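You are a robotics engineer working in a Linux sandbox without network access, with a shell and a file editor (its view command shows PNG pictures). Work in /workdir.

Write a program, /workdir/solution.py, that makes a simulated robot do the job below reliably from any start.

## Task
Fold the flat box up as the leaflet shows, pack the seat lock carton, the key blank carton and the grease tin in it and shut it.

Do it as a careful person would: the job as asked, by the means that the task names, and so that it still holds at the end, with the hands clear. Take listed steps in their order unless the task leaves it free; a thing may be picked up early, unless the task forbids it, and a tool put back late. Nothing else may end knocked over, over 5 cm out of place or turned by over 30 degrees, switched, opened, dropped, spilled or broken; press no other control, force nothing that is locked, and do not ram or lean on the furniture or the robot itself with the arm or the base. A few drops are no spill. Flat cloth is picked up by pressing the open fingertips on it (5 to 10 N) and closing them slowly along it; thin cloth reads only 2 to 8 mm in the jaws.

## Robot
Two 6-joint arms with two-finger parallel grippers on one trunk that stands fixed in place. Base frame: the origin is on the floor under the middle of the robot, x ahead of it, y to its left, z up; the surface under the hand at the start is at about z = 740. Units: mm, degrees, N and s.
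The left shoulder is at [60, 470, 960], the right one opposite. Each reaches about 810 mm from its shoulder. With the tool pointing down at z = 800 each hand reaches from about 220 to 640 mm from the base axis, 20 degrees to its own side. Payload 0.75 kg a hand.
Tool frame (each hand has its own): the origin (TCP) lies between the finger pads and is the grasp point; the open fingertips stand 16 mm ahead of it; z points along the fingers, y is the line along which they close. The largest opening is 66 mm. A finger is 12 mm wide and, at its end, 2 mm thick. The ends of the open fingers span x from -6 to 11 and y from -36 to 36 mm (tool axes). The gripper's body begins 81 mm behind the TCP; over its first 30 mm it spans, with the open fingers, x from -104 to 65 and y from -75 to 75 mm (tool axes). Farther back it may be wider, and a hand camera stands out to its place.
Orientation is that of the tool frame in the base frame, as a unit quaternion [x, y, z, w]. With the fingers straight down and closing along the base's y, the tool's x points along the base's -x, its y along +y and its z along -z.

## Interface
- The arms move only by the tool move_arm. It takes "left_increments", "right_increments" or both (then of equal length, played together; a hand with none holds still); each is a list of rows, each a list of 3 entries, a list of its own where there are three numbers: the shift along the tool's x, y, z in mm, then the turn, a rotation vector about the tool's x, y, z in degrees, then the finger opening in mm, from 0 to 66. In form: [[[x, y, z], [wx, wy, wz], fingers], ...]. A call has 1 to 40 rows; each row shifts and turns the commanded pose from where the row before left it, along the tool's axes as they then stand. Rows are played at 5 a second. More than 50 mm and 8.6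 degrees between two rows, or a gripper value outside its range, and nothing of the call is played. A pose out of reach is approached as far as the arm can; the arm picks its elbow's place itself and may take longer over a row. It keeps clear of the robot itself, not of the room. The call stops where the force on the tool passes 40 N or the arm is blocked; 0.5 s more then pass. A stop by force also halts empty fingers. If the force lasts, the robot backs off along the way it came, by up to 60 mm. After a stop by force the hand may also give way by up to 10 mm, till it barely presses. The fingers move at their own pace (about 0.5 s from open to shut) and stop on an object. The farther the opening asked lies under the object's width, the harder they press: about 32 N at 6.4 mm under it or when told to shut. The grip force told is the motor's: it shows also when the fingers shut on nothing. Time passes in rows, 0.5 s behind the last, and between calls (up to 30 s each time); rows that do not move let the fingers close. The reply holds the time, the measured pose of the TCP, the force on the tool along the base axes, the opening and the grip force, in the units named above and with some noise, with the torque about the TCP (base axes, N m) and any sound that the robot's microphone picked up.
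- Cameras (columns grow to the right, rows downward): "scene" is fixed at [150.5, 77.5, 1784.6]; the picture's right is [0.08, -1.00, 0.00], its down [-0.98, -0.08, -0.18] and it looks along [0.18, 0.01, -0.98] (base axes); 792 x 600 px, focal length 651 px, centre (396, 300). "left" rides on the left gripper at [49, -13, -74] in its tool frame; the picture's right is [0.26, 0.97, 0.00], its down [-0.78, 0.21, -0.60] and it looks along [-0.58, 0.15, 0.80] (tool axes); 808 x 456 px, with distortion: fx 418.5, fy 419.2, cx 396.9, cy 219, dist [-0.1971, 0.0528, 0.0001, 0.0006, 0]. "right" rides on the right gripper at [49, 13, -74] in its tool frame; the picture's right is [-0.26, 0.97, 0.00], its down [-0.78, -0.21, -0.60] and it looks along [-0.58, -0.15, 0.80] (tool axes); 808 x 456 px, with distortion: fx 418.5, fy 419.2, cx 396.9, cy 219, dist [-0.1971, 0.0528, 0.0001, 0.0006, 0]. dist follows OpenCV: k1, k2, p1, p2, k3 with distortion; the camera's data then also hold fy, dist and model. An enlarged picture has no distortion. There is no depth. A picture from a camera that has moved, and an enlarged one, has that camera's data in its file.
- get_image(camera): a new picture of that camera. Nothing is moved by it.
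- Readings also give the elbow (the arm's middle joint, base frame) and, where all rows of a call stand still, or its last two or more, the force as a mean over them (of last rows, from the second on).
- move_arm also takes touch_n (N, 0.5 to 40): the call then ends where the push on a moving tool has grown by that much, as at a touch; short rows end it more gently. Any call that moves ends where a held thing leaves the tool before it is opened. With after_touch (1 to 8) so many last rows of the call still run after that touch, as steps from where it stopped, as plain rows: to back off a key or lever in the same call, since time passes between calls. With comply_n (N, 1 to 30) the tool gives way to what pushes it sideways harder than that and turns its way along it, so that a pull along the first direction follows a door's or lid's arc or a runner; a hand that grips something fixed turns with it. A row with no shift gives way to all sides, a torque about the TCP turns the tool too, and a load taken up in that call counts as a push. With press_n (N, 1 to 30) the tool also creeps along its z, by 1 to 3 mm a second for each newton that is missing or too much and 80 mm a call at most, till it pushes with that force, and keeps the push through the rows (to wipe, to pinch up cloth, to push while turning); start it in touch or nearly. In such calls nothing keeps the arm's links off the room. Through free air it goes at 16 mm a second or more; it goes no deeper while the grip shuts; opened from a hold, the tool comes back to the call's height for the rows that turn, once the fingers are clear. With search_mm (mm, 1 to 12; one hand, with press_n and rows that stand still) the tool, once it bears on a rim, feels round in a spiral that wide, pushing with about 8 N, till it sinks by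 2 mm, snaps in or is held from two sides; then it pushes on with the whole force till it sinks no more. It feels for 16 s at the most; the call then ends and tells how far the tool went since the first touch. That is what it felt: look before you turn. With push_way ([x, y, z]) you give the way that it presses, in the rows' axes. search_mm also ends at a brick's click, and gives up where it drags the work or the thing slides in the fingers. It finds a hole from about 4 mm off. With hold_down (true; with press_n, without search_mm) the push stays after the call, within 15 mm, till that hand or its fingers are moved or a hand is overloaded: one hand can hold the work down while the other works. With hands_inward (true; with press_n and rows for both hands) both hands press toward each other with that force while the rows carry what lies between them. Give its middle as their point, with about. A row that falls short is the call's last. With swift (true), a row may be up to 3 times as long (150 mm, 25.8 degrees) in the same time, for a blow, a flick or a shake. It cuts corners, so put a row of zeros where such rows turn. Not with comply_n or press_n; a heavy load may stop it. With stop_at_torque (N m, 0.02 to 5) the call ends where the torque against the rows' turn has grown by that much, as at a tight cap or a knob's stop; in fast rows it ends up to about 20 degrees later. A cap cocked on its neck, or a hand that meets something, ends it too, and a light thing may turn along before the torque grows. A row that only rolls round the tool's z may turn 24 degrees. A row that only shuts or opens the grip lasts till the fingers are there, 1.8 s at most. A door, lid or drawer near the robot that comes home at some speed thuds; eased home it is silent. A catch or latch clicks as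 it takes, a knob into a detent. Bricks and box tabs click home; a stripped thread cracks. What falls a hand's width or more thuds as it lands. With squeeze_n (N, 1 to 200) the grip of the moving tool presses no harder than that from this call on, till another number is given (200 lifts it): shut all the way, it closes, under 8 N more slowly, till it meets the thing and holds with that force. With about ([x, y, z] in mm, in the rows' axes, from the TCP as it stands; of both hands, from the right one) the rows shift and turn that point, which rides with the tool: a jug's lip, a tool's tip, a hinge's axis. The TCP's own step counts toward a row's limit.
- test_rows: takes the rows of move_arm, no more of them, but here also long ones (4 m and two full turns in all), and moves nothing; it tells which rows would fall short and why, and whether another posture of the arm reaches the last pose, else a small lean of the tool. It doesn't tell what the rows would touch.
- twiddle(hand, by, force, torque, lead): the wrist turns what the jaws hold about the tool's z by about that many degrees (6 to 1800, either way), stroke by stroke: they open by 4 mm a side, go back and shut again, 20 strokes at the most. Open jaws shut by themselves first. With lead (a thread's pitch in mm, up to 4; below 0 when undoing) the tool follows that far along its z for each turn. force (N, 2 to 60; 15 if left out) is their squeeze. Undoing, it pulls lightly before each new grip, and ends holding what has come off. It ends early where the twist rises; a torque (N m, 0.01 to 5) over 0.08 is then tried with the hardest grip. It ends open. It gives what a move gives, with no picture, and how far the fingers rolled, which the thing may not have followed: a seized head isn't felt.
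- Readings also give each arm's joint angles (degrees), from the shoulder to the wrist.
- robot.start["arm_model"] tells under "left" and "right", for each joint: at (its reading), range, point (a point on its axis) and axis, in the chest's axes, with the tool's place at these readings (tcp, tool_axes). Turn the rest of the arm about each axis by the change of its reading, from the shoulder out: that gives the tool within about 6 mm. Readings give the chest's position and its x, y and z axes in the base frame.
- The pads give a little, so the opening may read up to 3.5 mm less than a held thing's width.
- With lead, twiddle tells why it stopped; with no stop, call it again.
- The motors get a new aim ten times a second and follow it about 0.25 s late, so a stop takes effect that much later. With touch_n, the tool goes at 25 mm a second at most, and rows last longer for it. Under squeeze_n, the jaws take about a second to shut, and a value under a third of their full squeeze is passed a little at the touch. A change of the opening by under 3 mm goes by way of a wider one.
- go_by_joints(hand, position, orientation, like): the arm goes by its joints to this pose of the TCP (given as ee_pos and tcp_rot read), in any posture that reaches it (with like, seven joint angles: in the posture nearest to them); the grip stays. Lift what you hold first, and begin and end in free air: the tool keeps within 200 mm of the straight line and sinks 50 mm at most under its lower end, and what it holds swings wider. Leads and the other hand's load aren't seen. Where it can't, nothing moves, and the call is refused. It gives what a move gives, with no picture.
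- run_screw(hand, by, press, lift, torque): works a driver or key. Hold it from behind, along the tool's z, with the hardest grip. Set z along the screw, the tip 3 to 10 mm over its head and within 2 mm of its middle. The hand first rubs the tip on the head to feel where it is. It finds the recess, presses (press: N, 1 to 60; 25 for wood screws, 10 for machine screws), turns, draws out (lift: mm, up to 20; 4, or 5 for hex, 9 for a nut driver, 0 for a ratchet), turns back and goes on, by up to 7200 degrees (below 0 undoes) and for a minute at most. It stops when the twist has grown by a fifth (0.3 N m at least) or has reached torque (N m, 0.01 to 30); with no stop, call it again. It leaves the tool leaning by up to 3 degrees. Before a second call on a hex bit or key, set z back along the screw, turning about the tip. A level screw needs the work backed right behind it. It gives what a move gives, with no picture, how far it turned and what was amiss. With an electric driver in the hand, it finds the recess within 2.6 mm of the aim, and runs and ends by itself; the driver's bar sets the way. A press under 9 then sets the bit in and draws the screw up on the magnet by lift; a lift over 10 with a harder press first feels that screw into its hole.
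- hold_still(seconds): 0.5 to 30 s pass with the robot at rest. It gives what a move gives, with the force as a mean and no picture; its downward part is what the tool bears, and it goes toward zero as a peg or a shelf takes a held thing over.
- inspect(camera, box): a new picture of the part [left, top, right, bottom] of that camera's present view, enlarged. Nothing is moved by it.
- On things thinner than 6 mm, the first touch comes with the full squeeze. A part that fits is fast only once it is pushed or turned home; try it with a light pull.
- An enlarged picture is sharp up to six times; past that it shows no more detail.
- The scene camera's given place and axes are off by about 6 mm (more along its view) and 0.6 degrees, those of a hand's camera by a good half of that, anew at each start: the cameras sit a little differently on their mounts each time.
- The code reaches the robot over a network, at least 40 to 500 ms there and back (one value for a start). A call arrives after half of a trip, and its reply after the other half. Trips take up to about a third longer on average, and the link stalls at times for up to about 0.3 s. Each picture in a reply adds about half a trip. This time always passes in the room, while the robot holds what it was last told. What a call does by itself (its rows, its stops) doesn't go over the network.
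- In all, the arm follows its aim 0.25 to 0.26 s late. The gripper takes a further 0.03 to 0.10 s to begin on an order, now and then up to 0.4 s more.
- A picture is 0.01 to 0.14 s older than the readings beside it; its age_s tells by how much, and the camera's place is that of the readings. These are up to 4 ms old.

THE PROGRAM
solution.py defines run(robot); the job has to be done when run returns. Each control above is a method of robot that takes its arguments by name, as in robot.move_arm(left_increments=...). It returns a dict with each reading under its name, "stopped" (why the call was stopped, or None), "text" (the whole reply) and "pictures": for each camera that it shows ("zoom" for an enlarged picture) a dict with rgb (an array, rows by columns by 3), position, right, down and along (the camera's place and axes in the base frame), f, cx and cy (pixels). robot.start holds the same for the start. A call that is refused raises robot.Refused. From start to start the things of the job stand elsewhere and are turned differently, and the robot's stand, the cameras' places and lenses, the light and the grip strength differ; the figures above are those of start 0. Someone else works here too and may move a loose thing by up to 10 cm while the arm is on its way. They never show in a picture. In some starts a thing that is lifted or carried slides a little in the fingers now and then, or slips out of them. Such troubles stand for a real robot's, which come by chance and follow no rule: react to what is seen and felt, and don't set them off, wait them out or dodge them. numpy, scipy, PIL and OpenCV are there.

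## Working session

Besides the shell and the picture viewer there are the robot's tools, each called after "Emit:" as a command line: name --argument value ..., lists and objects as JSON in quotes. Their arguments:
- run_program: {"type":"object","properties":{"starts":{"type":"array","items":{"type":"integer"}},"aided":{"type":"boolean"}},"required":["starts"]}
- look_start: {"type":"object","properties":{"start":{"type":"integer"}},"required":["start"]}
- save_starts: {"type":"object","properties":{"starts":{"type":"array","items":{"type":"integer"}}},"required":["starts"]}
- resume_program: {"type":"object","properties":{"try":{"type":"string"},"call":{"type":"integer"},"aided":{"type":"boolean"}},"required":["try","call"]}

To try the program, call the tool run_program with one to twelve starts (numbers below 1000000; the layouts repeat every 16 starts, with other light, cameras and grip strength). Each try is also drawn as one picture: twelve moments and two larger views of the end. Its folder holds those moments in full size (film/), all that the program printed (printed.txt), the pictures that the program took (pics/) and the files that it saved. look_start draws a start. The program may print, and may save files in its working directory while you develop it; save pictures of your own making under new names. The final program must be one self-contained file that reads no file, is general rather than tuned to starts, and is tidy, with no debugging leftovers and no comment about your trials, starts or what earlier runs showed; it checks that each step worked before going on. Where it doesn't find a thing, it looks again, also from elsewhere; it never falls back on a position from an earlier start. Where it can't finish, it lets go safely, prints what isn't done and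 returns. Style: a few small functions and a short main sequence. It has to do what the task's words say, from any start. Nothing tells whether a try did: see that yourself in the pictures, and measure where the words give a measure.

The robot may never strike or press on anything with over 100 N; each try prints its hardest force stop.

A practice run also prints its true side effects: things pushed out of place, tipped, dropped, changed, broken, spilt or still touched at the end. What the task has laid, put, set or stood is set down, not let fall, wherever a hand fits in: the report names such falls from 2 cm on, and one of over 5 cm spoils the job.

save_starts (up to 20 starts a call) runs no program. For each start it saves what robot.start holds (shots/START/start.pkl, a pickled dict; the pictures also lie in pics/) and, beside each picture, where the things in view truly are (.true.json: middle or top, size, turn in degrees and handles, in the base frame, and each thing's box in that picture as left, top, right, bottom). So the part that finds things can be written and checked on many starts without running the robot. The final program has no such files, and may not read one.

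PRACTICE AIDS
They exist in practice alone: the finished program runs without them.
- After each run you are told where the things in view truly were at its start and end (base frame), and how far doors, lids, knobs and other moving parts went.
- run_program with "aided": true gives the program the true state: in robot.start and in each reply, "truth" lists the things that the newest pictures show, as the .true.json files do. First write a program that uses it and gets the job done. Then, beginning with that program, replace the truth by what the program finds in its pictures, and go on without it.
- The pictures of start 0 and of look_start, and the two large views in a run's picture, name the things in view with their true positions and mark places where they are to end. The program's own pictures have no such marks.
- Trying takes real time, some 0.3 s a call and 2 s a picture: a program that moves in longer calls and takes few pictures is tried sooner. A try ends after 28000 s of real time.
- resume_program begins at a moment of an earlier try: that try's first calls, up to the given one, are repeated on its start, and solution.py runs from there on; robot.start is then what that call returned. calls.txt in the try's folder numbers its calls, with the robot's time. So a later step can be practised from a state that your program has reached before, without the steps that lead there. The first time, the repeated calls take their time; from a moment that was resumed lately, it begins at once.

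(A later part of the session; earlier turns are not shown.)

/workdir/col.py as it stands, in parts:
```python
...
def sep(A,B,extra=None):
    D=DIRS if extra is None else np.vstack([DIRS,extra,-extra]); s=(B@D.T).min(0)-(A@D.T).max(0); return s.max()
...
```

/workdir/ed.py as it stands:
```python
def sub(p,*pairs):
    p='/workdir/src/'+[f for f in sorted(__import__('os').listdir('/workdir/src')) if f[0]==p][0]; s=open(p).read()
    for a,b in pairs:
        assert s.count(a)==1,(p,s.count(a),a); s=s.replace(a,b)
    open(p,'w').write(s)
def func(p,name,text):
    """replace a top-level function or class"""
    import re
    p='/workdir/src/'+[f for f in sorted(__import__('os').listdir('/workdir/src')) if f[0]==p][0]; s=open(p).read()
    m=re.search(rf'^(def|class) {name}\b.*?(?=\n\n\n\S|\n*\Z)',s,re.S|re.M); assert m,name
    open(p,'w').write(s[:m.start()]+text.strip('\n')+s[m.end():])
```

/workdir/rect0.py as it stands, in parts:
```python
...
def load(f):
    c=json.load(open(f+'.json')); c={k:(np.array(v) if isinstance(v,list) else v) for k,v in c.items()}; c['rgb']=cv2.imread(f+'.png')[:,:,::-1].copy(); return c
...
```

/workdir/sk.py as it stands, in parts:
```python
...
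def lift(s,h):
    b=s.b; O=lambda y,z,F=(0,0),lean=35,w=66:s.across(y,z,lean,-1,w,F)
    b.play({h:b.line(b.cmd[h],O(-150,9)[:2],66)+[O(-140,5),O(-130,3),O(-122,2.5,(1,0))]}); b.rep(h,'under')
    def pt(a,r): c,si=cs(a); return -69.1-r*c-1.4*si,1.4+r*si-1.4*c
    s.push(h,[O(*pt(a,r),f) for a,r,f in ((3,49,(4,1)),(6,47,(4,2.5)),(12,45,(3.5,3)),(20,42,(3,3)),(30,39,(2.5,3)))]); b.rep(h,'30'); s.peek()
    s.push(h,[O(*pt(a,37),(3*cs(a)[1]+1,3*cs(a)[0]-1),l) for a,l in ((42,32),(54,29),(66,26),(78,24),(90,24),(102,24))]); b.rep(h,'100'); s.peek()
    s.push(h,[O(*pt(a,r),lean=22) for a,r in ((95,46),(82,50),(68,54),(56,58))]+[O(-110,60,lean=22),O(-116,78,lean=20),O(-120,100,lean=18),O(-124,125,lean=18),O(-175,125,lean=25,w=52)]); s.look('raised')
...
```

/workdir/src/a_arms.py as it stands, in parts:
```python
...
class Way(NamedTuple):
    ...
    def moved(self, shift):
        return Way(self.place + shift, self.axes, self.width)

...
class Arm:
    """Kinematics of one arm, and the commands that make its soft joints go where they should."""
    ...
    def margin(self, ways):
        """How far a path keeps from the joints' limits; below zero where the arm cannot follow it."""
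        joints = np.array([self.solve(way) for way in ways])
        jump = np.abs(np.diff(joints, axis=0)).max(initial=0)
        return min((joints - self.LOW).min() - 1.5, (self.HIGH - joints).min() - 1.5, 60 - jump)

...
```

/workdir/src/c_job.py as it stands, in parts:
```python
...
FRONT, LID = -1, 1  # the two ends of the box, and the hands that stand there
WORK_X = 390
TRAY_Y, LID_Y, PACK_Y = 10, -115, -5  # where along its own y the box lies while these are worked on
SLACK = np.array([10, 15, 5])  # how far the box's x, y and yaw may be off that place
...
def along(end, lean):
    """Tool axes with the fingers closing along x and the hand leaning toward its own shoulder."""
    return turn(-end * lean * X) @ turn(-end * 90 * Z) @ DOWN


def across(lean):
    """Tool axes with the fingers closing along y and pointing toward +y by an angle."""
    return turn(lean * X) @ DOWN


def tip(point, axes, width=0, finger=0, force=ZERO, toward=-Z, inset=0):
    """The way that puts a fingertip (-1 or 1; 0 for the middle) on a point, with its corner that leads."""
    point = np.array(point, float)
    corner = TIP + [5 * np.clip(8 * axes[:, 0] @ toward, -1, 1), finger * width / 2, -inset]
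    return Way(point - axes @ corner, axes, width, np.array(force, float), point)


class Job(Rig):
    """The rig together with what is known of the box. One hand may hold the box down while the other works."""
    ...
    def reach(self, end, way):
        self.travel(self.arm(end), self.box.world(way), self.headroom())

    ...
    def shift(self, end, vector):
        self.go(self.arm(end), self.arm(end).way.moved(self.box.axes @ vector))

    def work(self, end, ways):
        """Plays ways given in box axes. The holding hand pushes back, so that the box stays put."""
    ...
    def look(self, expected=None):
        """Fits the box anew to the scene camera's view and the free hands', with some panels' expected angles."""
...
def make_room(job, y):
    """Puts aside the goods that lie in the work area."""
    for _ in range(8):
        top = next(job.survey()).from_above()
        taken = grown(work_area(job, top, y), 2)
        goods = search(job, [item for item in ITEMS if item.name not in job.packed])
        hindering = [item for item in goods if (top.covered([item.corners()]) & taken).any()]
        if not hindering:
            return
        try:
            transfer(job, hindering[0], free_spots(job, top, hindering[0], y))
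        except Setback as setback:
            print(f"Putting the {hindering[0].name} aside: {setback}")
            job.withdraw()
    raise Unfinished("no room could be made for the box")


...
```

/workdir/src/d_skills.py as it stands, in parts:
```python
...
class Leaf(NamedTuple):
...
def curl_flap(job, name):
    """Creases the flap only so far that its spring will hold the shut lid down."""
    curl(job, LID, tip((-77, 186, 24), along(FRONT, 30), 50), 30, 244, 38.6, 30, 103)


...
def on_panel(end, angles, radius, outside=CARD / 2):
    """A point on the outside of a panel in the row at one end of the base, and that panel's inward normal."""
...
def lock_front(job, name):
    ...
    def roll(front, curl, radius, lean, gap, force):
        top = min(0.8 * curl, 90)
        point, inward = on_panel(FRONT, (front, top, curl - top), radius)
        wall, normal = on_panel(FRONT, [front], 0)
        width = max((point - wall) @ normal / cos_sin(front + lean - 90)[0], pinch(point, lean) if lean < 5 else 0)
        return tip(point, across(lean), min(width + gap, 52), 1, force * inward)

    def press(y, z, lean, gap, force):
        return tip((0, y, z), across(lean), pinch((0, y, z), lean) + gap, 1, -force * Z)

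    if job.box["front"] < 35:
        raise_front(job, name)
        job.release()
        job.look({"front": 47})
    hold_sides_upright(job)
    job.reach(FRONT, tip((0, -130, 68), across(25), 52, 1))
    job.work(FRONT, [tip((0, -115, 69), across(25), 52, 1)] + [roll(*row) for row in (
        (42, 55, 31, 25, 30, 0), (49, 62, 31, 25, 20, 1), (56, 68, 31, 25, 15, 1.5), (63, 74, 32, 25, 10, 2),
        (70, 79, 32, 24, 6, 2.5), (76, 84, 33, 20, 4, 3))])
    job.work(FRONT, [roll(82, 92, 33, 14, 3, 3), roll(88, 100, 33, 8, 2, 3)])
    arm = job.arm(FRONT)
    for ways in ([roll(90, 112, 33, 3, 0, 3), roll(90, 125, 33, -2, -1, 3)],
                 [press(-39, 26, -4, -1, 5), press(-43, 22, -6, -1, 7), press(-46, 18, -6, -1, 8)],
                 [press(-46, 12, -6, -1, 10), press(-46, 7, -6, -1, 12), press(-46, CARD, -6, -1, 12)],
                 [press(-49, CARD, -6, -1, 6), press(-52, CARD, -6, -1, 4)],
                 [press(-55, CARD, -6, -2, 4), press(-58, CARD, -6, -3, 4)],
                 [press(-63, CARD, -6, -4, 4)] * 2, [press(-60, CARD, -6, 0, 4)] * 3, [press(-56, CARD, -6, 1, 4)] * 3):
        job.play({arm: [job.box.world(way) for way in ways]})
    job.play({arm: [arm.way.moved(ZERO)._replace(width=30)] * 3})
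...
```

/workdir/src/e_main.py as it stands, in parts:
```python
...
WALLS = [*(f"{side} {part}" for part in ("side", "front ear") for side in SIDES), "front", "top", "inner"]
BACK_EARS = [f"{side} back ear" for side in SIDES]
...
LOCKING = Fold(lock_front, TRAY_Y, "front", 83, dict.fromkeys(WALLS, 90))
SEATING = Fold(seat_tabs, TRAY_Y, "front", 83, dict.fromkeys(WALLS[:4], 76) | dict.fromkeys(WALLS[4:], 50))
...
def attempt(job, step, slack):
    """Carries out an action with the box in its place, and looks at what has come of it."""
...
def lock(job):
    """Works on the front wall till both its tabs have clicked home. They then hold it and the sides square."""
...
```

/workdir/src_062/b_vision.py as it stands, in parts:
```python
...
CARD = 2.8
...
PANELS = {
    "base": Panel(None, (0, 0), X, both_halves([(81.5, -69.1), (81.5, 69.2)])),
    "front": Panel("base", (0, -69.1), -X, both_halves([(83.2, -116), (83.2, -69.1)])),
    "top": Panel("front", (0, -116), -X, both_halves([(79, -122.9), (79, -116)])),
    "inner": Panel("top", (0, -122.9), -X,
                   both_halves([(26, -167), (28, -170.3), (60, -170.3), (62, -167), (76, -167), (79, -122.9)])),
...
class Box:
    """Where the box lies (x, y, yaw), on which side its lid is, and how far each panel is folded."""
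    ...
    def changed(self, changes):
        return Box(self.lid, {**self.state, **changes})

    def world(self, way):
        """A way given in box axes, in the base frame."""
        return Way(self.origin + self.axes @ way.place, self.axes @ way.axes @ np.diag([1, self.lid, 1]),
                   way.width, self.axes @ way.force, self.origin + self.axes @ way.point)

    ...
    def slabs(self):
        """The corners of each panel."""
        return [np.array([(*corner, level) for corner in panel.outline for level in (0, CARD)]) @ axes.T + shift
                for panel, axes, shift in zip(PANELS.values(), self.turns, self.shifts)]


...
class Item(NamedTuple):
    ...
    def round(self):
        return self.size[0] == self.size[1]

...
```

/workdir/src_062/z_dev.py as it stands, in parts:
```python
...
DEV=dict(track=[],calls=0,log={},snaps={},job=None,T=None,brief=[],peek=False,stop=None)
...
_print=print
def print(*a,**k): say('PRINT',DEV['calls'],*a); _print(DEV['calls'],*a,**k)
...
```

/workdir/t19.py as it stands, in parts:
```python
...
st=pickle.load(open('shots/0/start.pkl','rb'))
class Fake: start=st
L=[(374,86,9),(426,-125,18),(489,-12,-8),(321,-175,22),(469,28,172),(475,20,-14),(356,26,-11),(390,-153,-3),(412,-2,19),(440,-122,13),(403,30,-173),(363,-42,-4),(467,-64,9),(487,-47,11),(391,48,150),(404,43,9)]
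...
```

```bash
cd /workdir; cat > t20.py <<'E'
from dv import *
st=pickle.load(open('shots/0/start.pkl','rb')); A=Arm('right',st)
ang=dict.fromkeys(WALLS,90)|dict.fromkeys(BACK_EARS,92)|{'near wing':92,'far wing':92}
def gap(w,box,skip=()):
    return min((round(sep(x,y,np.vstack([w.axes.T,t.T]))),i,j) for i,x in world(*w[:3]).items() for j,y,t in zip(PANELS,box.slabs(),box.turns) if j not in skip)
for Y0 in (-115,-130,-145):
  for name,ways in (('hold',[(l,tip((0,220,CARD),across(l))) for l in (30,35,38,42)]),('wing',[(l,tip((-77,186,24),along(FRONT,l),50)) for l in (30,38)])):
    for l,w in ways:
        m=min(A.margin([Box(1,dict(ang,x=390+10*a,y=Y0+15*b,yaw=5*c)).world(w)]) for a,b,c in product((-1,1),repeat=3))
        b=Box(1,dict(ang,x=390,y=Y0)); print(Y0,name,l,round(m),gap(b.world(w),b,('lid','back','flap')))
E
python3 t20.py; sed -i 's/^class Fake: start=st/class Fake: start=st\nRig.resume=lambda s,a:None/' t19.py; python3 t19.py
```

```text
-115 hold 30 -4 (27, 'cam', 'near wing')
-115 hold 35 1 (24, 'cam', 'near wing')
-115 hold 38 3 (23, 'cam', 'near wing')
-115 hold 42 4 (18, 'rail', 'far back ear')
-115 wing 30 17 (23, 'f-1', 'near wing')
-115 wing 38 14 (22, 'f-1', 'near wing')
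-130 hold 30 2 (27, 'cam', 'near wing')
-130 hold 35 5 (24, 'cam', 'near wing')
-130 hold 38 6 (23, 'cam', 'near wing')
-130 hold 42 7 (18, 'rail', 'far back ear')
-130 wing 30 19 (23, 'f-1', 'near wing')
-130 wing 38 13 (22, 'f-1', 'near wing')
-145 hold 30 5 (27, 'cam', 'near wing')
-145 hold 35 8 (24, 'cam', 'near wing')
-145 hold 38 9 (23, 'cam', 'near wing')
-145 hold 42 9 (18, 'rail', 'far back ear')
-145 wing 30 19 (23, 'f-1', 'near wing')
-145 wing 38 12 (22, 'f-1', 'near wing')
0 23.0 ('l', np.int64(5)) 300 18
1 23.0 ('r', np.int64(2)) 300 18
2 19.0 ('l', np.int64(2)) 300 18
3 20.0 ('l', np.int64(5)) 288 18
4 25.0 ('l', np.int64(2)) 300 18
5 21.0 ('l', np.int64(2)) 300 18
6 24.0 ('r', np.int64(5)) 300 18
7 23.0 ('l', np.int64(2)) 300 18
8 23.0 ('r', np.int64(2)) 300 18
9 24.0 ('r', np.int64(2)) 300 18
10 25.0 ('r', np.int64(2)) 300 18
11 26.0 ('r', np.int64(2)) 300 18
12 24.0 ('l', np.int64(2)) 300 18
13 23.0 ('r', np.int64(2)) 300 18
14 22.0 ('r', np.int64(5)) 300 18
15 24.0 ('r', np.int64(2)) 300 18
```

```bash
cd /workdir; PYTHONPATH=. python3 - <<'E'
from ed import *
sub('c',('10, -115, -5','10, -120, -5'))
sub('d',('244, 38.6, 30, 103','244, 38.6, 40, 103'))
E
./build dev resume=062_start2:393,062_start4:424 peek=curl_flap stop=pack
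```

```text
resume 062_start2 (393, 'bring') 632.4
resume 062_start4 (424, 'bring') 761.2
```

Emit:
resume_program --try "062_start2" --call 393 --aided true

```text
start 2: the program ran to its end; ended at 821 s after 129 calls; force stops 0; side effects: none; picture: runs/065_start2/film.png
truly, at the start (base frame, mm): flat box middle [489.0, -12.0, 741.0], turned -8.0 degrees; seat lock carton middle [318.0, -81.0, 751.0], turned -90.0 degrees; flat box inside top [489.0, -10.0, 743.0], turned -8.0 degrees; key blank carton middle [385.0, -316.0, 749.0], turned -42.0 degrees; grease tin middle [425.0, 429.0, 750.0], turned -164.0 degrees; flat box left lid wing middle [420.0, 183.0, 741.0], turned to 0.0 degrees (shut 90.0, open 0.0); flat box left back ear middle [397.0, 94.0, 741.0], turned to 0.0 degrees (shut 90.0, open 0.0); flat box lid middle [513.0, 167.0, 741.0], turned to -0.0 degrees (shut 90.0, open 0.0); flat box inner wall middle [469.0, -157.0, 741.0], turned to 0.0 degrees (shut 90.0, open 0.0); flat box back wall middle [501.0, 80.0, 741.0], turned to -0.0 degrees (shut 90.0, open 0.0); flat box lid flap middle [524.0, 249.0, 741.0], turned to 0.0 degrees (shut 90.0, open 0.0); flat box wall top middle [473.0, -130.0, 741.0], turned to -0.0 degrees (shut 90.0, open 0.0); flat box left side middle [385.0, 2.0, 741.0], turned to -0.0 degrees (shut 90.0, open 0.0); flat box front wall middle [476.0, -104.0, 741.0], turned to -0.0 degrees (shut 90.0, open 0.0); flat box left front ear middle [372.0, -92.0, 741.0], turned to -0.0 degrees (shut 90.0, open 0.0); flat box right lid wing middle [607.0, 157.0, 741.0], turned to 0.0 degrees (shut 90.0, open 0.0)
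truly, at the end (base frame, mm): flat box middle [393.0, -6.0, 741.0], turned 0.0 degrees; seat lock carton middle [535.0, -274.0, 751.0], turned 0.0 degrees; flat box inside top [393.0, -4.0, 743.0], turned 0.0 degrees; key blank carton middle [444.0, -368.0, 749.0], turned 0.0 degrees; flat box lid flap middle [394.0, 232.0, 827.0], turned to 44.5 degrees (shut 90.0, open 0.0); flat box left lid wing middle [317.0, 162.0, 802.0], turned to 90.9 degrees (shut 90.0, open 0.0); flat box lid middle [394.0, 166.0, 785.0], turned to 0.0 degrees (shut 90.0, open 0.0); flat box right lid wing middle [470.0, 161.0, 802.0], turned to 90.6 degrees (shut 90.0, open 0.0); flat box wall top middle [393.0, -72.0, 789.0], turned to 81.9 degrees (shut 90.0, open 0.0); flat box back wall middle [393.0, 85.0, 751.0], turned to 22.9 degrees (shut 90.0, open 0.0); flat box left back ear middle [338.0, 58.0, 765.0], turned to 95.2 degrees (shut 90.0, open 0.0); flat box front wall middle [393.0, -75.0, 765.0], turned to 89.4 degrees (shut 90.0, open 0.0); flat box inner wall middle [393.0, -68.0, 766.0], turned to 97.1 degrees (shut 90.0, open 0.0); flat box right front ear middle [446.0, -72.0, 766.0], turned to 89.6 degrees (shut 90.0, open 0.0); flat box right back ear middle [449.0, 57.0, 766.0], turned to 95.1 degrees (shut 90.0, open 0.0); flat box left side middle [311.0, -5.0, 765.0], turned to 89.2 degrees (shut 90.0, open 0.0)
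truly, parts that move: flat box left lid wing turns from 90 (shut) to 0 (open) degrees: 0 at the start, 0 to 172 on the way, 90.9 at the end; flat box left back ear turns from 90 (shut) to 0 (open) degrees: 0 at the start, -7.6 to 172 on the way, 95.2 at the end; flat box lid turns from 90 (shut) to 0 (open) degrees: -0 at the start, -0.9 to 10.3 on the way, 0 at the end; flat box inner wall turns from 90 (shut) to 0 (open) degrees: 0 at the start, 0 to 99.7 on the way, 97.1 at the end; flat box back wall turns from 90 (shut) to 0 (open) degrees: -0 at the start, -0.6 to 65.2 on the way, 22.9 at the end; flat box lid flap turns from 90 (shut) to 0 (open) degrees: 0 at the start, 0 to 91.2 on the way, 44.5 at the end; flat box wall top turns from 90 (shut) to 0 (open) degrees: -0 at the start, -0 to 103.7 on the way, 81.9 at the end; flat box left side turns from 90 (shut) to 0 (open) degrees: -0 at the start, -0 to 139.1 on the way, 89.2 at the end
522 Not done (dev stop): the seat lock carton is not packed, the key blank carton is not packed, the grease tin is not packed, the lid is not shut
BRIEF 522 cpu9 821.0 clicks2:-1+-1 drag FBE=95/97 NBE=95/95 drag flap=44/45 drag back=23/23 SETBACK@522 | (393,-6,0.0) err(-0.6,2.7,0.4) front89 top82/90 inner97/90 back23 flap44 FFE90 FBE95/100 FW91 NBE95 NW91
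```

```bash
cd /workdir; awk '/== .* curl_flap/{f=1} /== .* raise_back/{f=0} f' runs/065_start2/log.txt | sed -E 's/ [FN][FB]E[0-9/]*//g; s/ (front|top|inner|FS|NS)[0-9/]*//g' | cut -c1-190; ./build dev resume=062_start7:308,062_start8:357 peek=seat_tabs,lock_front stop=locked
```

```text
== 442 curl_flap flap
  bring 442
  room 442
  look 449  (392,11,-0.7) err(-1.0,2.3,0.6) FW91 NW91
  drag 449 [391.5  13.2] 0 right
  look 459  (391,-120,-0.4) err(0.4,2.5,0.4) NW91
      473  r e[ 3.1 -0.7 -0.2] F[ 7.  9. 20.] w0/25 | (391,-124,-0.7) flap17 FW91 NW91
      475  l e[ 0.1 -3.7  0.5] F[  7.  -2. -13.] w41/2 r e[ 2.8 -1.   0. ] F[ 5.  4. 14.] w0/25 | (391,-124,-0.5) flap43 FW91 NW91
      477  l e[ 2.3 -0.6  1. ] F[-6.  8.  6.] w24/1 r e[ 2.8 -1.1  0. ] F[-4. -7. 16.] w0/25 | (391,-124,-0.5) flap91 FW91 NW91
      479  l e[-0.4  0.6 -1.5] F[ 6. -4. -8.] w43/0 r e[ 2.8 -1.2 -0.1] F[ 3.  2. 17.] w0/25 | (391,-124,-0.5) flap44 FW91 NW91
      481  r e[ 2.3 -0.3  0.6] F[-6. -7. -1.] w0/25 | (391,-124,-0.7) flap44 FW91 NW91
  look 486  (391,-124,-0.5) err(0.4,2.5,0.5) flap44 NW91
resume 062_start7 (308, 'bring') 548.6
resume 062_start8 (357, 'bring') 545.9
```

Emit:
resume_program --try "062_start7" --call 308 --aided true

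```text
start 7: the program ran to its end; ended at 661 s after 78 calls; force stops 0; side effects: none; picture: runs/066_start7/film.png
truly, at the start (base frame, mm): flat box middle [390.0, -153.0, 741.0], turned -3.0 degrees; seat lock carton middle [603.0, -414.0, 751.0], turned -55.0 degrees; flat box inside top [390.0, -152.0, 743.0], turned -3.0 degrees; key blank carton middle [385.0, -519.0, 749.0], turned 137.0 degrees; grease tin middle [312.0, 196.0, 750.0], turned -135.0 degrees; flat box left lid wing middle [303.0, 34.0, 741.0], turned to 0.0 degrees (shut 90.0, open 0.0); flat box left back ear middle [289.0, -57.0, 741.0], turned to 0.0 degrees (shut 90.0, open 0.0); flat box lid middle [398.0, 27.0, 741.0], turned to 0.0 degrees (shut 90.0, open 0.0); flat box back wall middle [394.0, -61.0, 741.0], turned to -0.0 degrees (shut 90.0, open 0.0); flat box left side middle [285.0, -149.0, 741.0], turned to -0.0 degrees (shut 90.0, open 0.0); flat box lid flap middle [401.0, 109.0, 741.0], turned to 0.0 degrees (shut 90.0, open 0.0); flat box inner wall middle [383.0, -299.0, 741.0], turned to 0.0 degrees (shut 90.0, open 0.0); flat box left front ear middle [281.0, -244.0, 741.0], turned to -0.0 degrees (shut 90.0, open 0.0); flat box wall top middle [385.0, -273.0, 741.0], turned to -0.0 degrees (shut 90.0, open 0.0); flat box front wall middle [386.0, -246.0, 741.0], turned to -0.0 degrees (shut 90.0, open 0.0); flat box right lid wing middle [492.0, 25.0, 741.0], turned to 0.0 degrees (shut 90.0, open 0.0)
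truly, at the end (base frame, mm): flat box middle [394.0, 12.0, 741.0], turned 3.0 degrees; seat lock carton middle [603.0, -414.0, 751.0], turned -55.0 degrees; flat box inside top [394.0, 14.0, 743.0], turned 3.0 degrees; key blank carton middle [385.0, -519.0, 749.0], turned 137.0 degrees; grease tin middle [589.0, 300.0, 750.0], turned -135.0 degrees; flat box lid flap middle [380.0, 275.0, 742.0], turned to 0.3 degrees (shut 90.0, open 0.0); flat box left lid wing middle [290.0, 190.0, 742.0], turned to 0.5 degrees (shut 90.0, open 0.0); flat box lid middle [384.0, 192.0, 742.0], turned to -0.1 degrees (shut 90.0, open 0.0); flat box left back ear middle [335.0, 76.0, 765.0], turned to 88.5 degrees (shut 90.0, open 0.0); flat box right lid wing middle [479.0, 200.0, 742.0], turned to 0.3 degrees (shut 90.0, open 0.0); flat box back wall middle [389.0, 105.0, 742.0], turned to 0.0 degrees (shut 90.0, open 0.0); flat box left front ear middle [345.0, -56.0, 766.0], turned to 89.6 degrees (shut 90.0, open 0.0); flat box wall top middle [397.0, -54.0, 789.0], turned to 80.1 degrees (shut 90.0, open 0.0); flat box front wall middle [398.0, -57.0, 765.0], turned to 89.5 degrees (shut 90.0, open 0.0); flat box inner wall middle [397.0, -50.0, 766.0], turned to 98.9 degrees (shut 90.0, open 0.0); flat box right back ear middle [446.0, 82.0, 765.0], turned to 87.1 degrees (shut 90.0, open 0.0)
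truly, parts that move: flat box left lid wing turns from 90 (shut) to 0 (open) degrees: 0 at the start, 0 to 0.7 on the way, 0.5 at the end; flat box left back ear turns from 90 (shut) to 0 (open) degrees: 0 at the start, -7.8 to 170.4 on the way, 88.5 at the end; flat box lid turns from 90 (shut) to 0 (open) degrees: 0 at the start, -0.2 to 0.2 on the way, -0.1 at the end; flat box back wall turns from 90 (shut) to 0 (open) degrees: -0 at the start, -1.3 to 1.5 on the way, 0 at the end; flat box left side turns from 90 (shut) to 0 (open) degrees: -0 at the start, -0 to 139.2 on the way, 88.8 at the end; flat box lid flap turns from 90 (shut) to 0 (open) degrees: 0 at the start, 0 to 0.4 on the way, 0.3 at the end; flat box inner wall turns from 90 (shut) to 0 (open) degrees: 0 at the start, 0 to 110.5 on the way, 98.9 at the end; flat box left front ear turns from 90 (shut) to 0 (open) degrees: -0 at the start, -7.9 to 143 on the way, 89.6 at the end
386 Not done (dev stop): the seat lock carton is not packed, the key blank carton is not packed, the grease tin is not packed, the lid is not shut
BRIEF 386 cpu5 659.4 clicks2:80+99 SETBACK@386 | (394,12,2.9) err(5.5,-1.1,0.4) front90 top80/61 inner99/59 FBE87/98 NFE90/100 NBE88
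```

```bash
cd /workdir; awk '/== .* lock_front|bring/{f=1} f' runs/066_start7/log.txt | sed -E 's/ [FN][FB]E[0-9/]*//g; s/ (FS|NS)[0-9/]*//g; s/l e[^w]*w[0-9/]* r/r/' | cut -c1-150
```

```text
  bring 308
      312  l e[ 1.2 -0.6  1.8] F[-4.  3.  8.] w66/0 | (392,12,1.7) front48 top45
      314  l e[ 0.7  0.5 -1.1] F[-5.  3.  8.] w66/0 | (392,12,1.8) front46 top45
      316  l e[-0.1 -1.7  2.1] F[-5.  6. 13.] w66/0 | (392,11,1.9) front46 top45
      318  l e[ 3.1 -0.3  2.3] F[ 6. -3. 11.] w45/0 | (392,11,1.9) front43 top45
      320  l e[ 1.8 -1.2  3.5] F[-3.  5. 15.] w28/0 | (392,11,1.9) front42 top45
  look 322 hold (392,11,1.9) err(5.1,-1.4,0.2) front42 top45
      326  r e[ 0.5 -1.5 -3.7] F[-8. -8.  2.] w44/0 l e[ 1.5 -3.   3.6] F[-6.  4. 15.] w28/0 | (392,11,1.9) front80 top78 inner3
      328  r e[ 3.1 -3.4 -2.9] F[-8. -9.  3.] w44/0 l e[ 1.4 -3.4  3.8] F[-4.  2. 14.] w28/0 | (392,11,1.9) front85 top95 inner11
      330  r e[ 3.9 -2.8  1.8] F[ -8. -11.   8.] w36/0 | (392,11,1.9) front87 top91 inner36
      332  r e[-1.7 -0.8 -6.3] F[-4. -6.  8.] w25/10 | (392,12,1.9) front89 top98 inner61
      334  r e[-2.6 -0.2 -0.2] F[-5. -7. 21.] w27/11 | (392,11,1.9) front89 top96 inner62
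      336  r e[-2.6  0.5 -0.1] F[ 8. 11.  0.] w21/13 | (392,11,1.9) front90 top80 inner86
      338  r e[-0.6 -0.4  0.1] F[10. 13. -1.] w12/8 | (393,13,2.4) front90 top71 inner106
      340  r e[-0.3  1.2  0.3] F[11. 15. -2.] w9/16 | (393,13,2.5) front90 top70 inner110
      342  r e[-0.5  0.7 -0.2] F[ 3.  5. -0.] w13/7 | (393,11,2.4) front90 top70 inner105
      344  r e[ 0.5 -1.4 -0.2] F[-10. -13.   8.] w15/0 | (393,11,2.4) front90 top70 inner106
      348  l e[ 1.7 -4.2  3.9] F[-0.  0.  5.] w29/0 | (393,11,2.5) front90 top70 inner106
  look 353  (392,12,2.5) err(5.1,-1.7,0.2) front90 top70/82 inner106/86
  bring 353
      358  r e[ 0.7 -0.2 -1.8] F[ 6.  7. -2.] w10/10 | (393,12,3.2) front90 top70 inner110
  look 364  (393,12,3.1) err(5.2,-1.5,0.2) front90 top70/74 inner108/77
  bring 364
      369  r e[ 0.6 -0.1 -0.8] F[-3. -5. -1.] w10/10 | (393,12,3.0) tilt2 front90 top78 inner102
  look 375  (394,12,3.1) err(5.2,-1.7,0.3) front90 top78/61 inner101/75
  bring 375
  NOTE 378 heard: click, click
      380  r e[ 0.2 -0.3 -3. ] F[ 7.  8. -3.] w11/12 | (394,12,2.9) front90 top80 inner100
  look 386  (394,12,2.9) err(5.5,-1.1,0.4) front90 top80/61 inner99/59
PRINT 386 Not done (dev stop): the seat lock carton is not packed, the key blank carton is not packed, the grease tin is not packed, the lid is not sh
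```

```bash
cd /workdir
PYTHONPATH=. python3 - <<'E'
from ed import *
func('d','seat_tabs','''
def seat_tabs(job, name):
    """Strokes down the double wall in a tightening pinch, so that the tabs are pressed down as they pass their slots."""
    def astride(share, width=11, down=12):
        return tip((0, -65.7, 32 - 22 * share), across(-13 * share), width, force=-down * share * Z)

    job.reach(FRONT, astride(0, 32))
    job.work(FRONT, [astride(0, 20)] + [astride(share) for share in np.linspace(0, 1, 16)])
    job.work(FRONT, [astride(1, 11, 4), astride(1, 32, 0), astride(0.5, 32, 0)])
    job.shift(FRONT, 70 * Z)
''')
E
./build dev resume=066_start7:353 peek=seat_tabs stop=locked
```

```text
resume 066_start7 (353, 'bring') 599.2
```

Emit:
resume_program --try "066_start7" --call 353 --aided true

```text
start 7: the program ran to its end; ended at 638 s after 18 calls; force stops 0; side effects: none; picture: runs/067_start7/film.png
truly, at the start (base frame, mm): flat box middle [390.0, -153.0, 741.0], turned -3.0 degrees; seat lock carton middle [603.0, -414.0, 751.0], turned -55.0 degrees; flat box inside top [390.0, -152.0, 743.0], turned -3.0 degrees; key blank carton middle [385.0, -519.0, 749.0], turned 137.0 degrees; grease tin middle [312.0, 196.0, 750.0], turned -135.0 degrees; flat box left lid wing middle [303.0, 34.0, 741.0], turned to 0.0 degrees (shut 90.0, open 0.0); flat box left back ear middle [289.0, -57.0, 741.0], turned to 0.0 degrees (shut 90.0, open 0.0); flat box lid middle [398.0, 27.0, 741.0], turned to 0.0 degrees (shut 90.0, open 0.0); flat box back wall middle [394.0, -61.0, 741.0], turned to -0.0 degrees (shut 90.0, open 0.0); flat box left side middle [285.0, -149.0, 741.0], turned to -0.0 degrees (shut 90.0, open 0.0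); flat box lid flap middle [401.0, 109.0, 741.0], turned to 0.0 degrees (shut 90.0, open 0.0); flat box inner wall middle [383.0, -299.0, 741.0], turned to 0.0 degrees (shut 90.0, open 0.0); flat box left front ear middle [281.0, -244.0, 741.0], turned to -0.0 degrees (shut 90.0, open 0.0); flat box wall top middle [385.0, -273.0, 741.0], turned to -0.0 degrees (shut 90.0, open 0.0); flat box front wall middle [386.0, -246.0, 741.0], turned to -0.0 degrees (shut 90.0, open 0.0); flat box right lid wing middle [492.0, 25.0, 741.0], turned to 0.0 degrees (shut 90.0, open 0.0)
truly, at the end (base frame, mm): flat box middle [396.0, 18.0, 742.0], turned 3.0 degrees; seat lock carton middle [603.0, -414.0, 751.0], turned -55.0 degrees; flat box inside top [396.0, 20.0, 743.0], turned 3.0 degrees; key blank carton middle [385.0, -519.0, 749.0], turned 137.0 degrees; grease tin middle [589.0, 300.0, 750.0], turned -135.0 degrees; flat box lid flap middle [381.0, 281.0, 742.0], turned to 0.3 degrees (shut 90.0, open 0.0); flat box left lid wing middle [291.0, 196.0, 742.0], turned to 0.5 degrees (shut 90.0, open 0.0); flat box lid middle [386.0, 198.0, 742.0], turned to 0.0 degrees (shut 90.0, open 0.0); flat box left back ear middle [337.0, 82.0, 765.0], turned to 88.2 degrees (shut 90.0, open 0.0); flat box right lid wing middle [480.0, 207.0, 742.0], turned to 0.3 degrees (shut 90.0, open 0.0); flat box back wall middle [391.0, 111.0, 742.0], turned to -0.0 degrees (shut 90.0, open 0.0); flat box left front ear middle [348.0, -50.0, 766.0], turned to 89.6 degrees (shut 90.0, open 0.0); flat box wall top middle [400.0, -48.0, 789.0], turned to 82.5 degrees (shut 90.0, open 0.0); flat box right back ear middle [448.0, 89.0, 765.0], turned to 86.9 degrees (shut 90.0, open 0.0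); flat box front wall middle [401.0, -51.0, 765.0], turned to 89.4 degrees (shut 90.0, open 0.0); flat box inner wall middle [400.0, -44.0, 766.0], turned to 96.6 degrees (shut 90.0, open 0.0)
truly, parts that move: flat box left lid wing turns from 90 (shut) to 0 (open) degrees: 0 at the start, 0 to 0.6 on the way, 0.5 at the end; flat box left back ear turns from 90 (shut) to 0 (open) degrees: 0 at the start, 0 to 97.8 on the way, 88.2 at the end; flat box lid turns from 90 (shut) to 0 (open) degrees: 0 at the start, -0.2 to 0 on the way, 0 at the end; flat box back wall turns from 90 (shut) to 0 (open) degrees: -0 at the start, -0 to 0.2 on the way, -0 at the end; flat box left side turns from 90 (shut) to 0 (open) degrees: -0 at the start, -0 to 91.2 on the way, 88.9 at the end; flat box lid flap turns from 90 (shut) to 0 (open) degrees: 0 at the start, 0 to 0.3 on the way, 0.3 at the end; flat box inner wall turns from 90 (shut) to 0 (open) degrees: 0 at the start, 0 to 110.5 on the way, 96.6 at the end; flat box left front ear turns from 90 (shut) to 0 (open) degrees: -0 at the start, -0 to 90.6 on the way, 89.6 at the end
371 Not done (dev stop): the seat lock carton is not packed, the key blank carton is not packed, the grease tin is not packed, the lid is not shut
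BRIEF 371 cpu2 636.4 clicks2:82+97 SETBACK@371 | (396,18,3.4) err(5.2,-0.9,0.2) front89 top82/59 inner97/72 FBE87/99 NFE90/105 NBE88
```

```bash
cd /workdir; grep -E "^ +[0-9]|NOTE|look" runs/067_start7/log.txt | sed -E 's/ [FN][FB]E[0-9/]*//g; s/ (FS|NS)[0-9/]*//g' | cut -c1-150; cat > x3.py <<'E'

def experiment(robot):
    job=Job(robot); job.locked=set(); job.clicks=0; DEV['tries']=0
    job.look(SEATING.expected); lock(job)
E
./build dev resume=062_start8:422,062_start8:476 peek=seat_tabs,lock_front,lock exp=x3.py
```

```text
  look 362  (395,13,3.1) err(5.0,-0.8,0.1) front90 top76/72 inner102/75
  NOTE 365 heard: click, click
  look 371  (396,18,3.4) err(5.2,-0.9,0.2) front89 top82/59 inner97/72
resume 062_start8 (422, 'bring') 628.7
resume 062_start8 (476, 'bring') 710.5
```

Emit:
resume_program --try "062_start8" --call 422 --aided true

```text
start 8: the program ran to its end; ended at 666 s after 25 calls; force stops 0; side effects: none; picture: runs/068_start8/film.png
truly, at the start (base frame, mm): flat box middle [412.0, -2.0, 741.0], turned 19.0 degrees; seat lock carton middle [446.0, -297.0, 751.0], turned -120.0 degrees; flat box inside top [411.0, 0.0, 743.0], turned 19.0 degrees; key blank carton middle [338.0, -325.0, 749.0], turned 176.0 degrees; grease tin middle [439.0, 394.0, 750.0], turned -37.0 degrees; flat box left back ear middle [282.0, 51.0, 741.0], turned to 0.0 degrees (shut 90.0, open 0.0); flat box left lid wing middle [262.0, 140.0, 741.0], turned to 0.0 degrees (shut 90.0, open 0.0); flat box left front ear middle [344.0, -126.0, 741.0], turned to -0.0 degrees (shut 90.0, open 0.0); flat box back wall middle [381.0, 86.0, 741.0], turned to -0.0 degrees (shut 90.0, open 0.0); flat box lid middle [352.0, 169.0, 741.0],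 turned to 0.0 degrees (shut 90.0, open 0.0); flat box left side middle [312.0, -36.0, 741.0], turned to -0.0 degrees (shut 90.0, open 0.0); flat box lid flap middle [324.0, 247.0, 741.0], turned to 0.0 degrees (shut 90.0, open 0.0); flat box inner wall middle [460.0, -139.0, 741.0], turned to 0.0 degrees (shut 90.0, open 0.0); flat box wall top middle [451.0, -114.0, 741.0], turned to -0.0 degrees (shut 90.0, open 0.0); flat box front wall middle [442.0, -89.0, 741.0], turned to -0.0 degrees (shut 90.0, open 0.0); flat box right lid wing middle [440.0, 203.0, 741.0], turned to 0.0 degrees (shut 90.0, open 0.0)
truly, at the end (base frame, mm): flat box middle [406.0, 25.0, 741.0], turned 2.0 degrees; seat lock carton middle [540.0, -273.0, 751.0], turned 179.0 degrees; flat box inside top [406.0, 27.0, 743.0], turned 2.0 degrees; key blank carton middle [454.0, -365.0, 749.0], turned 179.0 degrees; grease tin middle [439.0, 394.0, 750.0], turned -37.0 degrees; flat box lid flap middle [395.0, 288.0, 742.0], turned to 0.2 degrees (shut 90.0, open 0.0); flat box left lid wing middle [304.0, 204.0, 742.0], turned to 0.3 degrees (shut 90.0, open 0.0); flat box lid middle [398.0, 205.0, 741.0], turned to -0.0 degrees (shut 90.0, open 0.0); flat box left back ear middle [348.0, 89.0, 765.0], turned to 88.1 degrees (shut 90.0, open 0.0); flat box back wall middle [402.0, 118.0, 741.0], turned to 0.0 degrees (shut 90.0, open 0.0); flat box right lid wing middle [493.0, 212.0, 742.0], turned to 0.2 degrees (shut 90.0, open 0.0); flat box right back ear middle [458.0, 95.0, 765.0], turned to 85.6 degrees (shut 90.0, open 0.0); flat box left front ear middle [356.0, -43.0, 766.0], turned to 89.6 degrees (shut 90.0, open 0.0); flat box wall top middle [408.0, -41.0, 789.0], turned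 to 82.5 degrees (shut 90.0, open 0.0); flat box front wall middle [408.0, -44.0, 765.0], turned to 89.4 degrees (shut 90.0, open 0.0); flat box left side middle [324.0, 22.0, 765.0], turned to 89.0 degrees (shut 90.0, open 0.0)
truly, parts that move: flat box left back ear turns from 90 (shut) to 0 (open) degrees: 0 at the start, -5.6 to 172 on the way, 88.1 at the end; flat box left lid wing turns from 90 (shut) to 0 (open) degrees: 0 at the start, 0 to 0.3 on the way, 0.3 at the end; flat box left front ear turns from 90 (shut) to 0 (open) degrees: -0 at the start, -5.6 to 141.7 on the way, 89.6 at the end; flat box back wall turns from 90 (shut) to 0 (open) degrees: -0 at the start, -0.7 to 1.1 on the way, 0 at the end; flat box lid turns from 90 (shut) to 0 (open) degrees: 0 at the start, -0.2 to 0.8 on the way, -0 at the end; flat box left side turns from 90 (shut) to 0 (open) degrees: -0 at the start, -0 to 137.9 on the way, 89 at the end; flat box lid flap turns from 90 (shut) to 0 (open) degrees: 0 at the start, 0 to 0.3 on the way, 0.2 at the end; flat box inner wall turns from 90 (shut) to 0 (open) degrees: 0 at the start, 0 to 110.4 on the way, 96.5 at the end
BRIEF 447 cpu4 665.5 clicks2:82+-1 | (406,25,2.1) err(-4.9,0.3,0.5) front89 top82/91 FBE86/92 NS89 NFE90/102 NBE88/75
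```

Emit:
resume_program --try "062_start8" --call 476 --aided true

```text
start 8: the program ran to its end; ended at 1188 s after 441 calls; force stops 5, the hardest at 44 N; side effects: none; picture: runs/069_start8/film.png
truly, at the start (base frame, mm): flat box middle [412.0, -2.0, 741.0], turned 19.0 degrees; seat lock carton middle [446.0, -297.0, 751.0], turned -120.0 degrees; flat box inside top [411.0, 0.0, 743.0], turned 19.0 degrees; key blank carton middle [338.0, -325.0, 749.0], turned 176.0 degrees; grease tin middle [439.0, 394.0, 750.0], turned -37.0 degrees; flat box left back ear middle [282.0, 51.0, 741.0], turned to 0.0 degrees (shut 90.0, open 0.0); flat box left lid wing middle [262.0, 140.0, 741.0], turned to 0.0 degrees (shut 90.0, open 0.0); flat box left front ear middle [344.0, -126.0, 741.0], turned to -0.0 degrees (shut 90.0, open 0.0); flat box back wall middle [381.0, 86.0, 741.0], turned to -0.0 degrees (shut 90.0, open 0.0); flat box lid middle [352.0, 169.0, 741.0], turned to 0.0 degrees (shut 90.0, open 0.0); flat box left side middle [312.0, -36.0, 741.0], turned to -0.0 degrees (shut 90.0, open 0.0); flat box lid flap middle [324.0, 247.0, 741.0], turned to 0.0 degrees (shut 90.0, open 0.0); flat box inner wall middle [460.0, -139.0, 741.0], turned to 0.0 degrees (shut 90.0, open 0.0); flat box wall top middle [451.0, -114.0, 741.0], turned to -0.0 degrees (shut 90.0, open 0.0); flat box front wall middle [442.0, -89.0, 741.0], turned to -0.0 degrees (shut 90.0, open 0.0); flat box right lid wing middle [440.0, 203.0, 741.0], turned to 0.0 degrees (shut 90.0, open 0.0)
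truly, at the end (base frame, mm): flat box middle [399.0, 27.0, 741.0], turned 3.0 degrees; seat lock carton middle [540.0, -273.0, 751.0], turned 179.0 degrees; flat box inside top [399.0, 29.0, 743.0], turned 3.0 degrees; key blank carton middle [454.0, -365.0, 749.0], turned 179.0 degrees; grease tin middle [439.0, 394.0, 750.0], turned -37.0 degrees; flat box lid flap middle [385.0, 290.0, 742.0], turned to 0.2 degrees (shut 90.0, open 0.0); flat box left lid wing middle [295.0, 205.0, 742.0], turned to 0.2 degrees (shut 90.0, open 0.0); flat box lid middle [389.0, 207.0, 742.0], turned to -0.1 degrees (shut 90.0, open 0.0); flat box right lid wing middle [466.0, 214.0, 759.0], turned to 90.5 degrees (shut 90.0, open 0.0); flat box left back ear middle [331.0, 88.0, 772.0], turned to 93.3 degrees (shut 90.0, open 0.0); flat box back wall middle [394.0, 120.0, 742.0], turned to 0.1 degrees (shut 90.0, open 0.0); flat box inner wall middle [404.0, -76.0, 784.0], turned to 40.6 degrees (shut 90.0, open 0.0); flat box wall top middle [405.0, -87.0, 761.0], turned to 60.1 degrees (shut 90.0, open 0.0); flat box left front ear middle [340.0, -51.0, 773.0], turned to 72.3 degrees (shut 90.0, open 0.0); flat box right back ear middle [460.0, 98.0, 773.0], turned to 86.4 degrees (shut 90.0, open 0.0); flat box front wall middle [404.0, -64.0, 749.0], turned to 19.6 degrees (shut 90.0, open 0.0)
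truly, parts that move: flat box left back ear turns from 90 (shut) to 0 (open) degrees: 0 at the start, 0 to 172 on the way, 93.3 at the end; flat box left lid wing turns from 90 (shut) to 0 (open) degrees: 0 at the start, 0 to 0.2 on the way, 0.2 at the end; flat box left front ear turns from 90 (shut) to 0 (open) degrees: -0 at the start, -0 to 118.2 on the way, 72.3 at the end; flat box back wall turns from 90 (shut) to 0 (open) degrees: -0 at the start, -0.5 to 0.6 on the way, 0.1 at the end; flat box lid turns from 90 (shut) to 0 (open) degrees: 0 at the start, -0.2 to 0.2 on the way, -0.1 at the end; flat box left side turns from 90 (shut) to 0 (open) degrees: -0 at the start, -0 to 92.1 on the way, 70.8 at the end; flat box lid flap turns from 90 (shut) to 0 (open) degrees: 0 at the start, 0 to 0.2 on the way, 0.2 at the end; flat box inner wall turns from 90 (shut) to 0 (open) degrees: 0 at the start, 0 to 106.5 on the way, 40.6 at the end
506 Folding the front: a side has not come upright
538 Folding the front: stopped in row 2 (right hand): the force on the tool passed its limit at 44 N (the readings are from after the stop); the commanded pose is now the measured one
612 Folding the front: stopped in row 3 (right hand): the force on the tool passed its limit at 41 N (the readings are from after the stop); the commanded pose is now the measured one
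648 Folding the front: stopped in row 3 (right hand): the force on the tool passed its limit at 40 N (the readings are from after the stop); the commanded pose is now the measured one
722 Folding the front: stopped in row 3 (right hand): the force on the tool passed its limit at 40 N (the readings are from after the stop); the commanded pose is now the measured one
844 Folding the front: stopped in row 3 (right hand): the force on the tool passed its limit at 43 N (the readings are from after the stop); the commanded pose is now the measured one
Traceback (most recent call last):
  File "solution.py", line 1703, in run
    try: globals().get('experiment',_run)(Proxy(robot))
         ~~~~~~~~~~~~~~~~~~~~~~~~~~~~~~~~^^^^^^^^^^^^^^
  File "solution.py", line 1712, in experiment
    job.look(SEATING.expected); lock(job)
                                ~~~~^^^^^
  File "solution.py", line 1630, in g
    r=f(*a,**k)
  File "solution.py", line 1505, in lock
    raise Unfinished("the tabs do not click into their slots")
<run_path>.Unfinished: the tabs do not click into their slots
BRIEF 917 cpu29 1188.1 drag SETBACK@506 SETBACK@538 drag SETBACK@612 SETBACK@648 drag SETBACK@722 drag SETBACK@844 drag | (399,27,2.9) err(-5.3,0.2,0.3) front20 top60 inner41 FBE86 FW90 NFE72/95 NBE93/96
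```

```bash
cd /workdir; cat runs/069_start8/log.txt | sed -E 's/ [FN]BE[0-9/]*//g; s/ FW[0-9/]*//; s/l e[^w]*w[0-9/]* r/r/; s/\(the readings.*//' | cut -c1-170 | head -42
```

```text
  look 479  (398,-111,1.8) err(-4.5,0.2,0.3) front47 top48 inner56 FS75 FFE78/82 NS75 NFE78
  bring 479
  look 482  (398,-111,1.8) err(-4.6,0.3,0.3) front47 top48/54 inner56/54 FS75 FFE78/82 NS75 NFE78
  drag 482 [ 393.1 -110.5] 2 right
  look 492  (395,10,-0.7) err(-5.1,-0.1,0.2) front46 top48/53 inner56/53 NFE75
      496  l e[ 0.2 -0.1 -1.4] F[-4.  4.  7.] w66/0 | (395,10,-0.7) front46 top48 inner56 FS75 FFE77 NS78 NFE75
      498  l e[-4.5 -1.4 -1.2] F[-8.  4.  8.] w66/0 | (396,9,-0.7) front45 top48 inner56 FS75 FFE77 NS92 NFE88
      500  l e[-2.9 -1.9  0.7] F[-7.  4. 14.] w66/0 | (396,9,-0.8) front45 top48 inner56 FS75 FFE77 NS92 NFE88
      502  l e[ 1.2 -0.   0.7] F[ 4. -2. 10.] w46/0 | (398,9,-0.6) front45 top48 inner56 FS87 FFE84 NS92 NFE88
      504  l e[-2.  -5.2  7.1] F[-6.  6. 19.] w31/2 | (402,7,-1.0) front45 top48 inner56 FS75 FFE75 NS92 NFE88
  look 506 hold (402,7,-1.0) err(-5.3,0.0,0.3) front45 top48/53 inner56/53 FS75 FFE75/93 NS92/102 NFE88/95
PRINT 506 Folding the front: a side has not come upright
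      508  l e[-2.2 -6.3  7.9] F[-4.  4.  9.] w30/2 | (402,7,-1.0) front45 top48 inner56 FS75 FFE75 NS92 NFE88
  look 513  (402,7,-0.9) err(-5.4,0.4,0.2) front45 top47 inner56/60 FFE75/93 NFE75/98
  bring 513
      517  l e[ 0.8 -1.  -0.8] F[-2.  2.  6.] w66/0 | (402,7,-1.0) front45 top47 inner56 FS75 FFE75 NS77 NFE74
      519  l e[-3.4 -1.9 -1.4] F[-8.  5.  9.] w66/1 | (403,7,-0.9) front44 top47 inner56 FS75 FFE75 NS92 NFE88
      521  l e[-2.  -2.2  0.6] F[-6.  5. 12.] w66/0 | (403,7,-0.8) front44 top47 inner56 FS75 FFE75 NS92 NFE88
      523  l e[3.6 1.9 0.1] F[ 5. -2. 10.] w44/0 | (403,7,-0.8) front44 top47 inner56 FS90 FFE87 NS92 NFE88
      525  l e[ 1.2 -1.4  3.2] F[-5.  4. 15.] w29/0 | (403,7,-0.9) front44 top47 inner56 FS91 FFE88 NS92 NFE88
  look 527 hold (403,7,-0.9) err(-5.1,0.2,0.2) front44 top47 inner56/60 FS91 FFE88/93 NS92/95 NFE88/98
      531  r e[-1.2 -0.7 -3. ] F[-9. -9.  6.] w45/1 l e[ 1.2 -2.9  3.3] F[-2.  2. 13.] w29/0 | (403,7,-0.9) front48 top61 inner62 FS91 FFE88 NS92 NFE88
      533  r e[ 6.  -6.8  3.9] F[-11. -15.  15.] w46/3 l e[ 1.9 -2.4  3. ] F[-3.  2. 13.] w30/0 | (405,11,1.1) front46 top72 inner50 FS91 FFE88 NS92 NFE88
      535  r e[ 8.9 -6.3 11.5] F[-11. -14.  20.] w37/4 | (407,16,2.1) front45 top81 inner40 FS91 FFE88 NS92 NFE88
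      537  r e[ 9.7 -1.2 22. ] F[-2. -5. 36.] w31/16 | (407,18,2.7) front44 top90 inner30 FS91 FFE88 NS92 NFE88
  NOTE 538 stopped in row 2 (right hand): the force on the tool passed its limit at 44 N 
PRINT 538 Folding the front: stopped in row 2 (right hand): the force on the tool passed its limit at 44 N 
      542  l e[2.8 0.6 3.8] F[ 8. -5. -4.] w30/0 | (408,27,3.1) front22 top55 inner48 FS85 FFE73 NS89 NFE82
  look 549  (407,27,3.0) err(-5.6,0.5,0.2) front23/39 top55/38 inner48/83 NS71 NFE72/89
  bring 549
  room 549
  look 556  (407,27,3.0) err(-5.4,0.6,0.2) front23 top55 inner48 NFE72/89
  drag 556 [401.9  27.5] 3 left
  look 566  (395,8,0.0) err(-5.1,-0.2,0.3) front23 top55 inner48 NFE72/88
      570  l e[ 2.  -1.9 -0.2] F[ 2. -1. 21.] w0/17 | (396,7,-0.0) front23 top55 inner48 FS70 FFE71 NS71 NFE72
  look 572 hold (396,7,-0.0) err(-5.4,0.1,0.3) front23 top55 inner48 FS70 FFE71/93 NS71 NFE72/88
      576  r e[1.4 2.4 0.9] F[-8. -6.  4.] w66/0 l e[ 1.9 -1.8  0. ] F[ 5. -4. 14.] w0/17 | (396,7,-0.0) front23 top54 inner48 FS70 FFE71 NS71 NFE72
      578  r e[0.3 6.6 4.6] F[ 6.  4. -7.] w66/0 l e[ 1.9 -1.8 -0.1] F[ 2. -2. 15.] w0/17 | (396,7,-0.0) front45 top52 inner45 FS70 FFE75 NS71 NFE73
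      580  r e[ 1.2 -2.2 -0.2] F[-10. -17.   7.] w66/0 l e[ 2.  -1.6 -0.1] F[ 4. -2. 16.] w0/17 | (396,7,0.1) front96 top32 inner34 FS72 FFE117 NS72 NFE117
      582  r e[1.4 0.4 1.1] F[ 1.  1. -5.] w66/0 l e[ 1.8 -1.4 -0.1] F[ 2. -2. 16.] w0/17 | (396,7,0.1) front47 top43 inner35 FS70 FFE71 NS71 NFE72
      584  l e[ 1.9 -1.1  0.4] F[-4.  3.  1.] w0/17 | (396,7,0.1) front47 top43 inner35 FS70 FFE71 NS71 NFE72
  look 589  (395,8,0.0) err(-5.0,-0.0,0.3) front46 top43/33 inner35/46 NFE72/88
```

```bash
cd /workdir
PYTHONPATH=. python3 - <<'E'
from ed import *
sub('d',('''    job.reach(FRONT, tip((0, -130, 68), across(25), 52, 1))
    job.work(FRONT, [tip((0, -115, 69), across(25), 52, 1)] + [roll(*row) for row in (
        (42, 55, 31, 25, 30, 0), (49, 62, 31, 25, 20, 1), (56, 68, 31, 25, 15, 1.5), (63, 74, 32, 25, 10, 2),
        (70, 79, 32, 24, 6, 2.5), (76, 84, 33, 20, 4, 3))])
    job.work(FRONT, [roll(82, 92, 33, 14, 3, 3), roll(88, 100, 33, 8, 2, 3)])
''','''    if job.box["top"] + job.box["inner"] < 90:
        job.reach(FRONT, tip((0, -130, 68), across(25), 52, 1))
        ways = [tip((0, -115, 69), across(25), 52, 1)] + [roll(*row) for row in (
            (42, 55, 31, 25, 30, 0), (49, 62, 31, 25, 20, 1), (56, 68, 31, 25, 15, 1.5), (63, 74, 32, 25, 10, 2),
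            (70, 79, 32, 24, 6, 2.5), (76, 84, 33, 20, 4, 3), (82, 92, 33, 14, 3, 3))]
    else:  # a hook that has sprung open again is too low to push on, so the outer finger lifts the wall itself
        job.reach(FRONT, lift(47, 45, 62).moved(-35 * Y))
        ways = [lift(47, 45, 62).moved(-15 * Y)] + [lift(*row) for row in (
            (47, 45, 60), (55, 45, 56), (63, 40, 52), (71, 31, 48), (79, 19, 46), (86, 10, 44))]
    job.box = job.box.changed({"top": 50, "inner": 52})
    job.work(FRONT, ways + [roll(88, 100, 33, 8, 2, 3)])
'''),('''    def press(y, z, lean, gap, force):
''','''    def lift(front, lean, width):
        point, inward = on_panel(FRONT, [front], 40)
        return tip(point, across(lean), width, -1, (front - 30) / 20 * inward)

    def press(y, z, lean, gap, force):
'''))
sub('e',('for _ in range(8):\n        if job.clicks','for _ in range(7):\n        if job.clicks'))
E
cat > x3.py <<'E'

def experiment(robot):
    job=Job(robot); job.locked=set(); job.clicks=0; DEV['tries']=0
    job.look(SEATING.expected)
    for k in range(3):
        if job.clicks<2: attempt(job,LOCKING if job.box['front']<83 else SEATING,SLACK)
    _print('clicks',job.clicks)
E
./build dev resume=062_start8:476 peek exp=x3.py
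```

```text
resume 062_start8 (476, 'bring') 710.5
```

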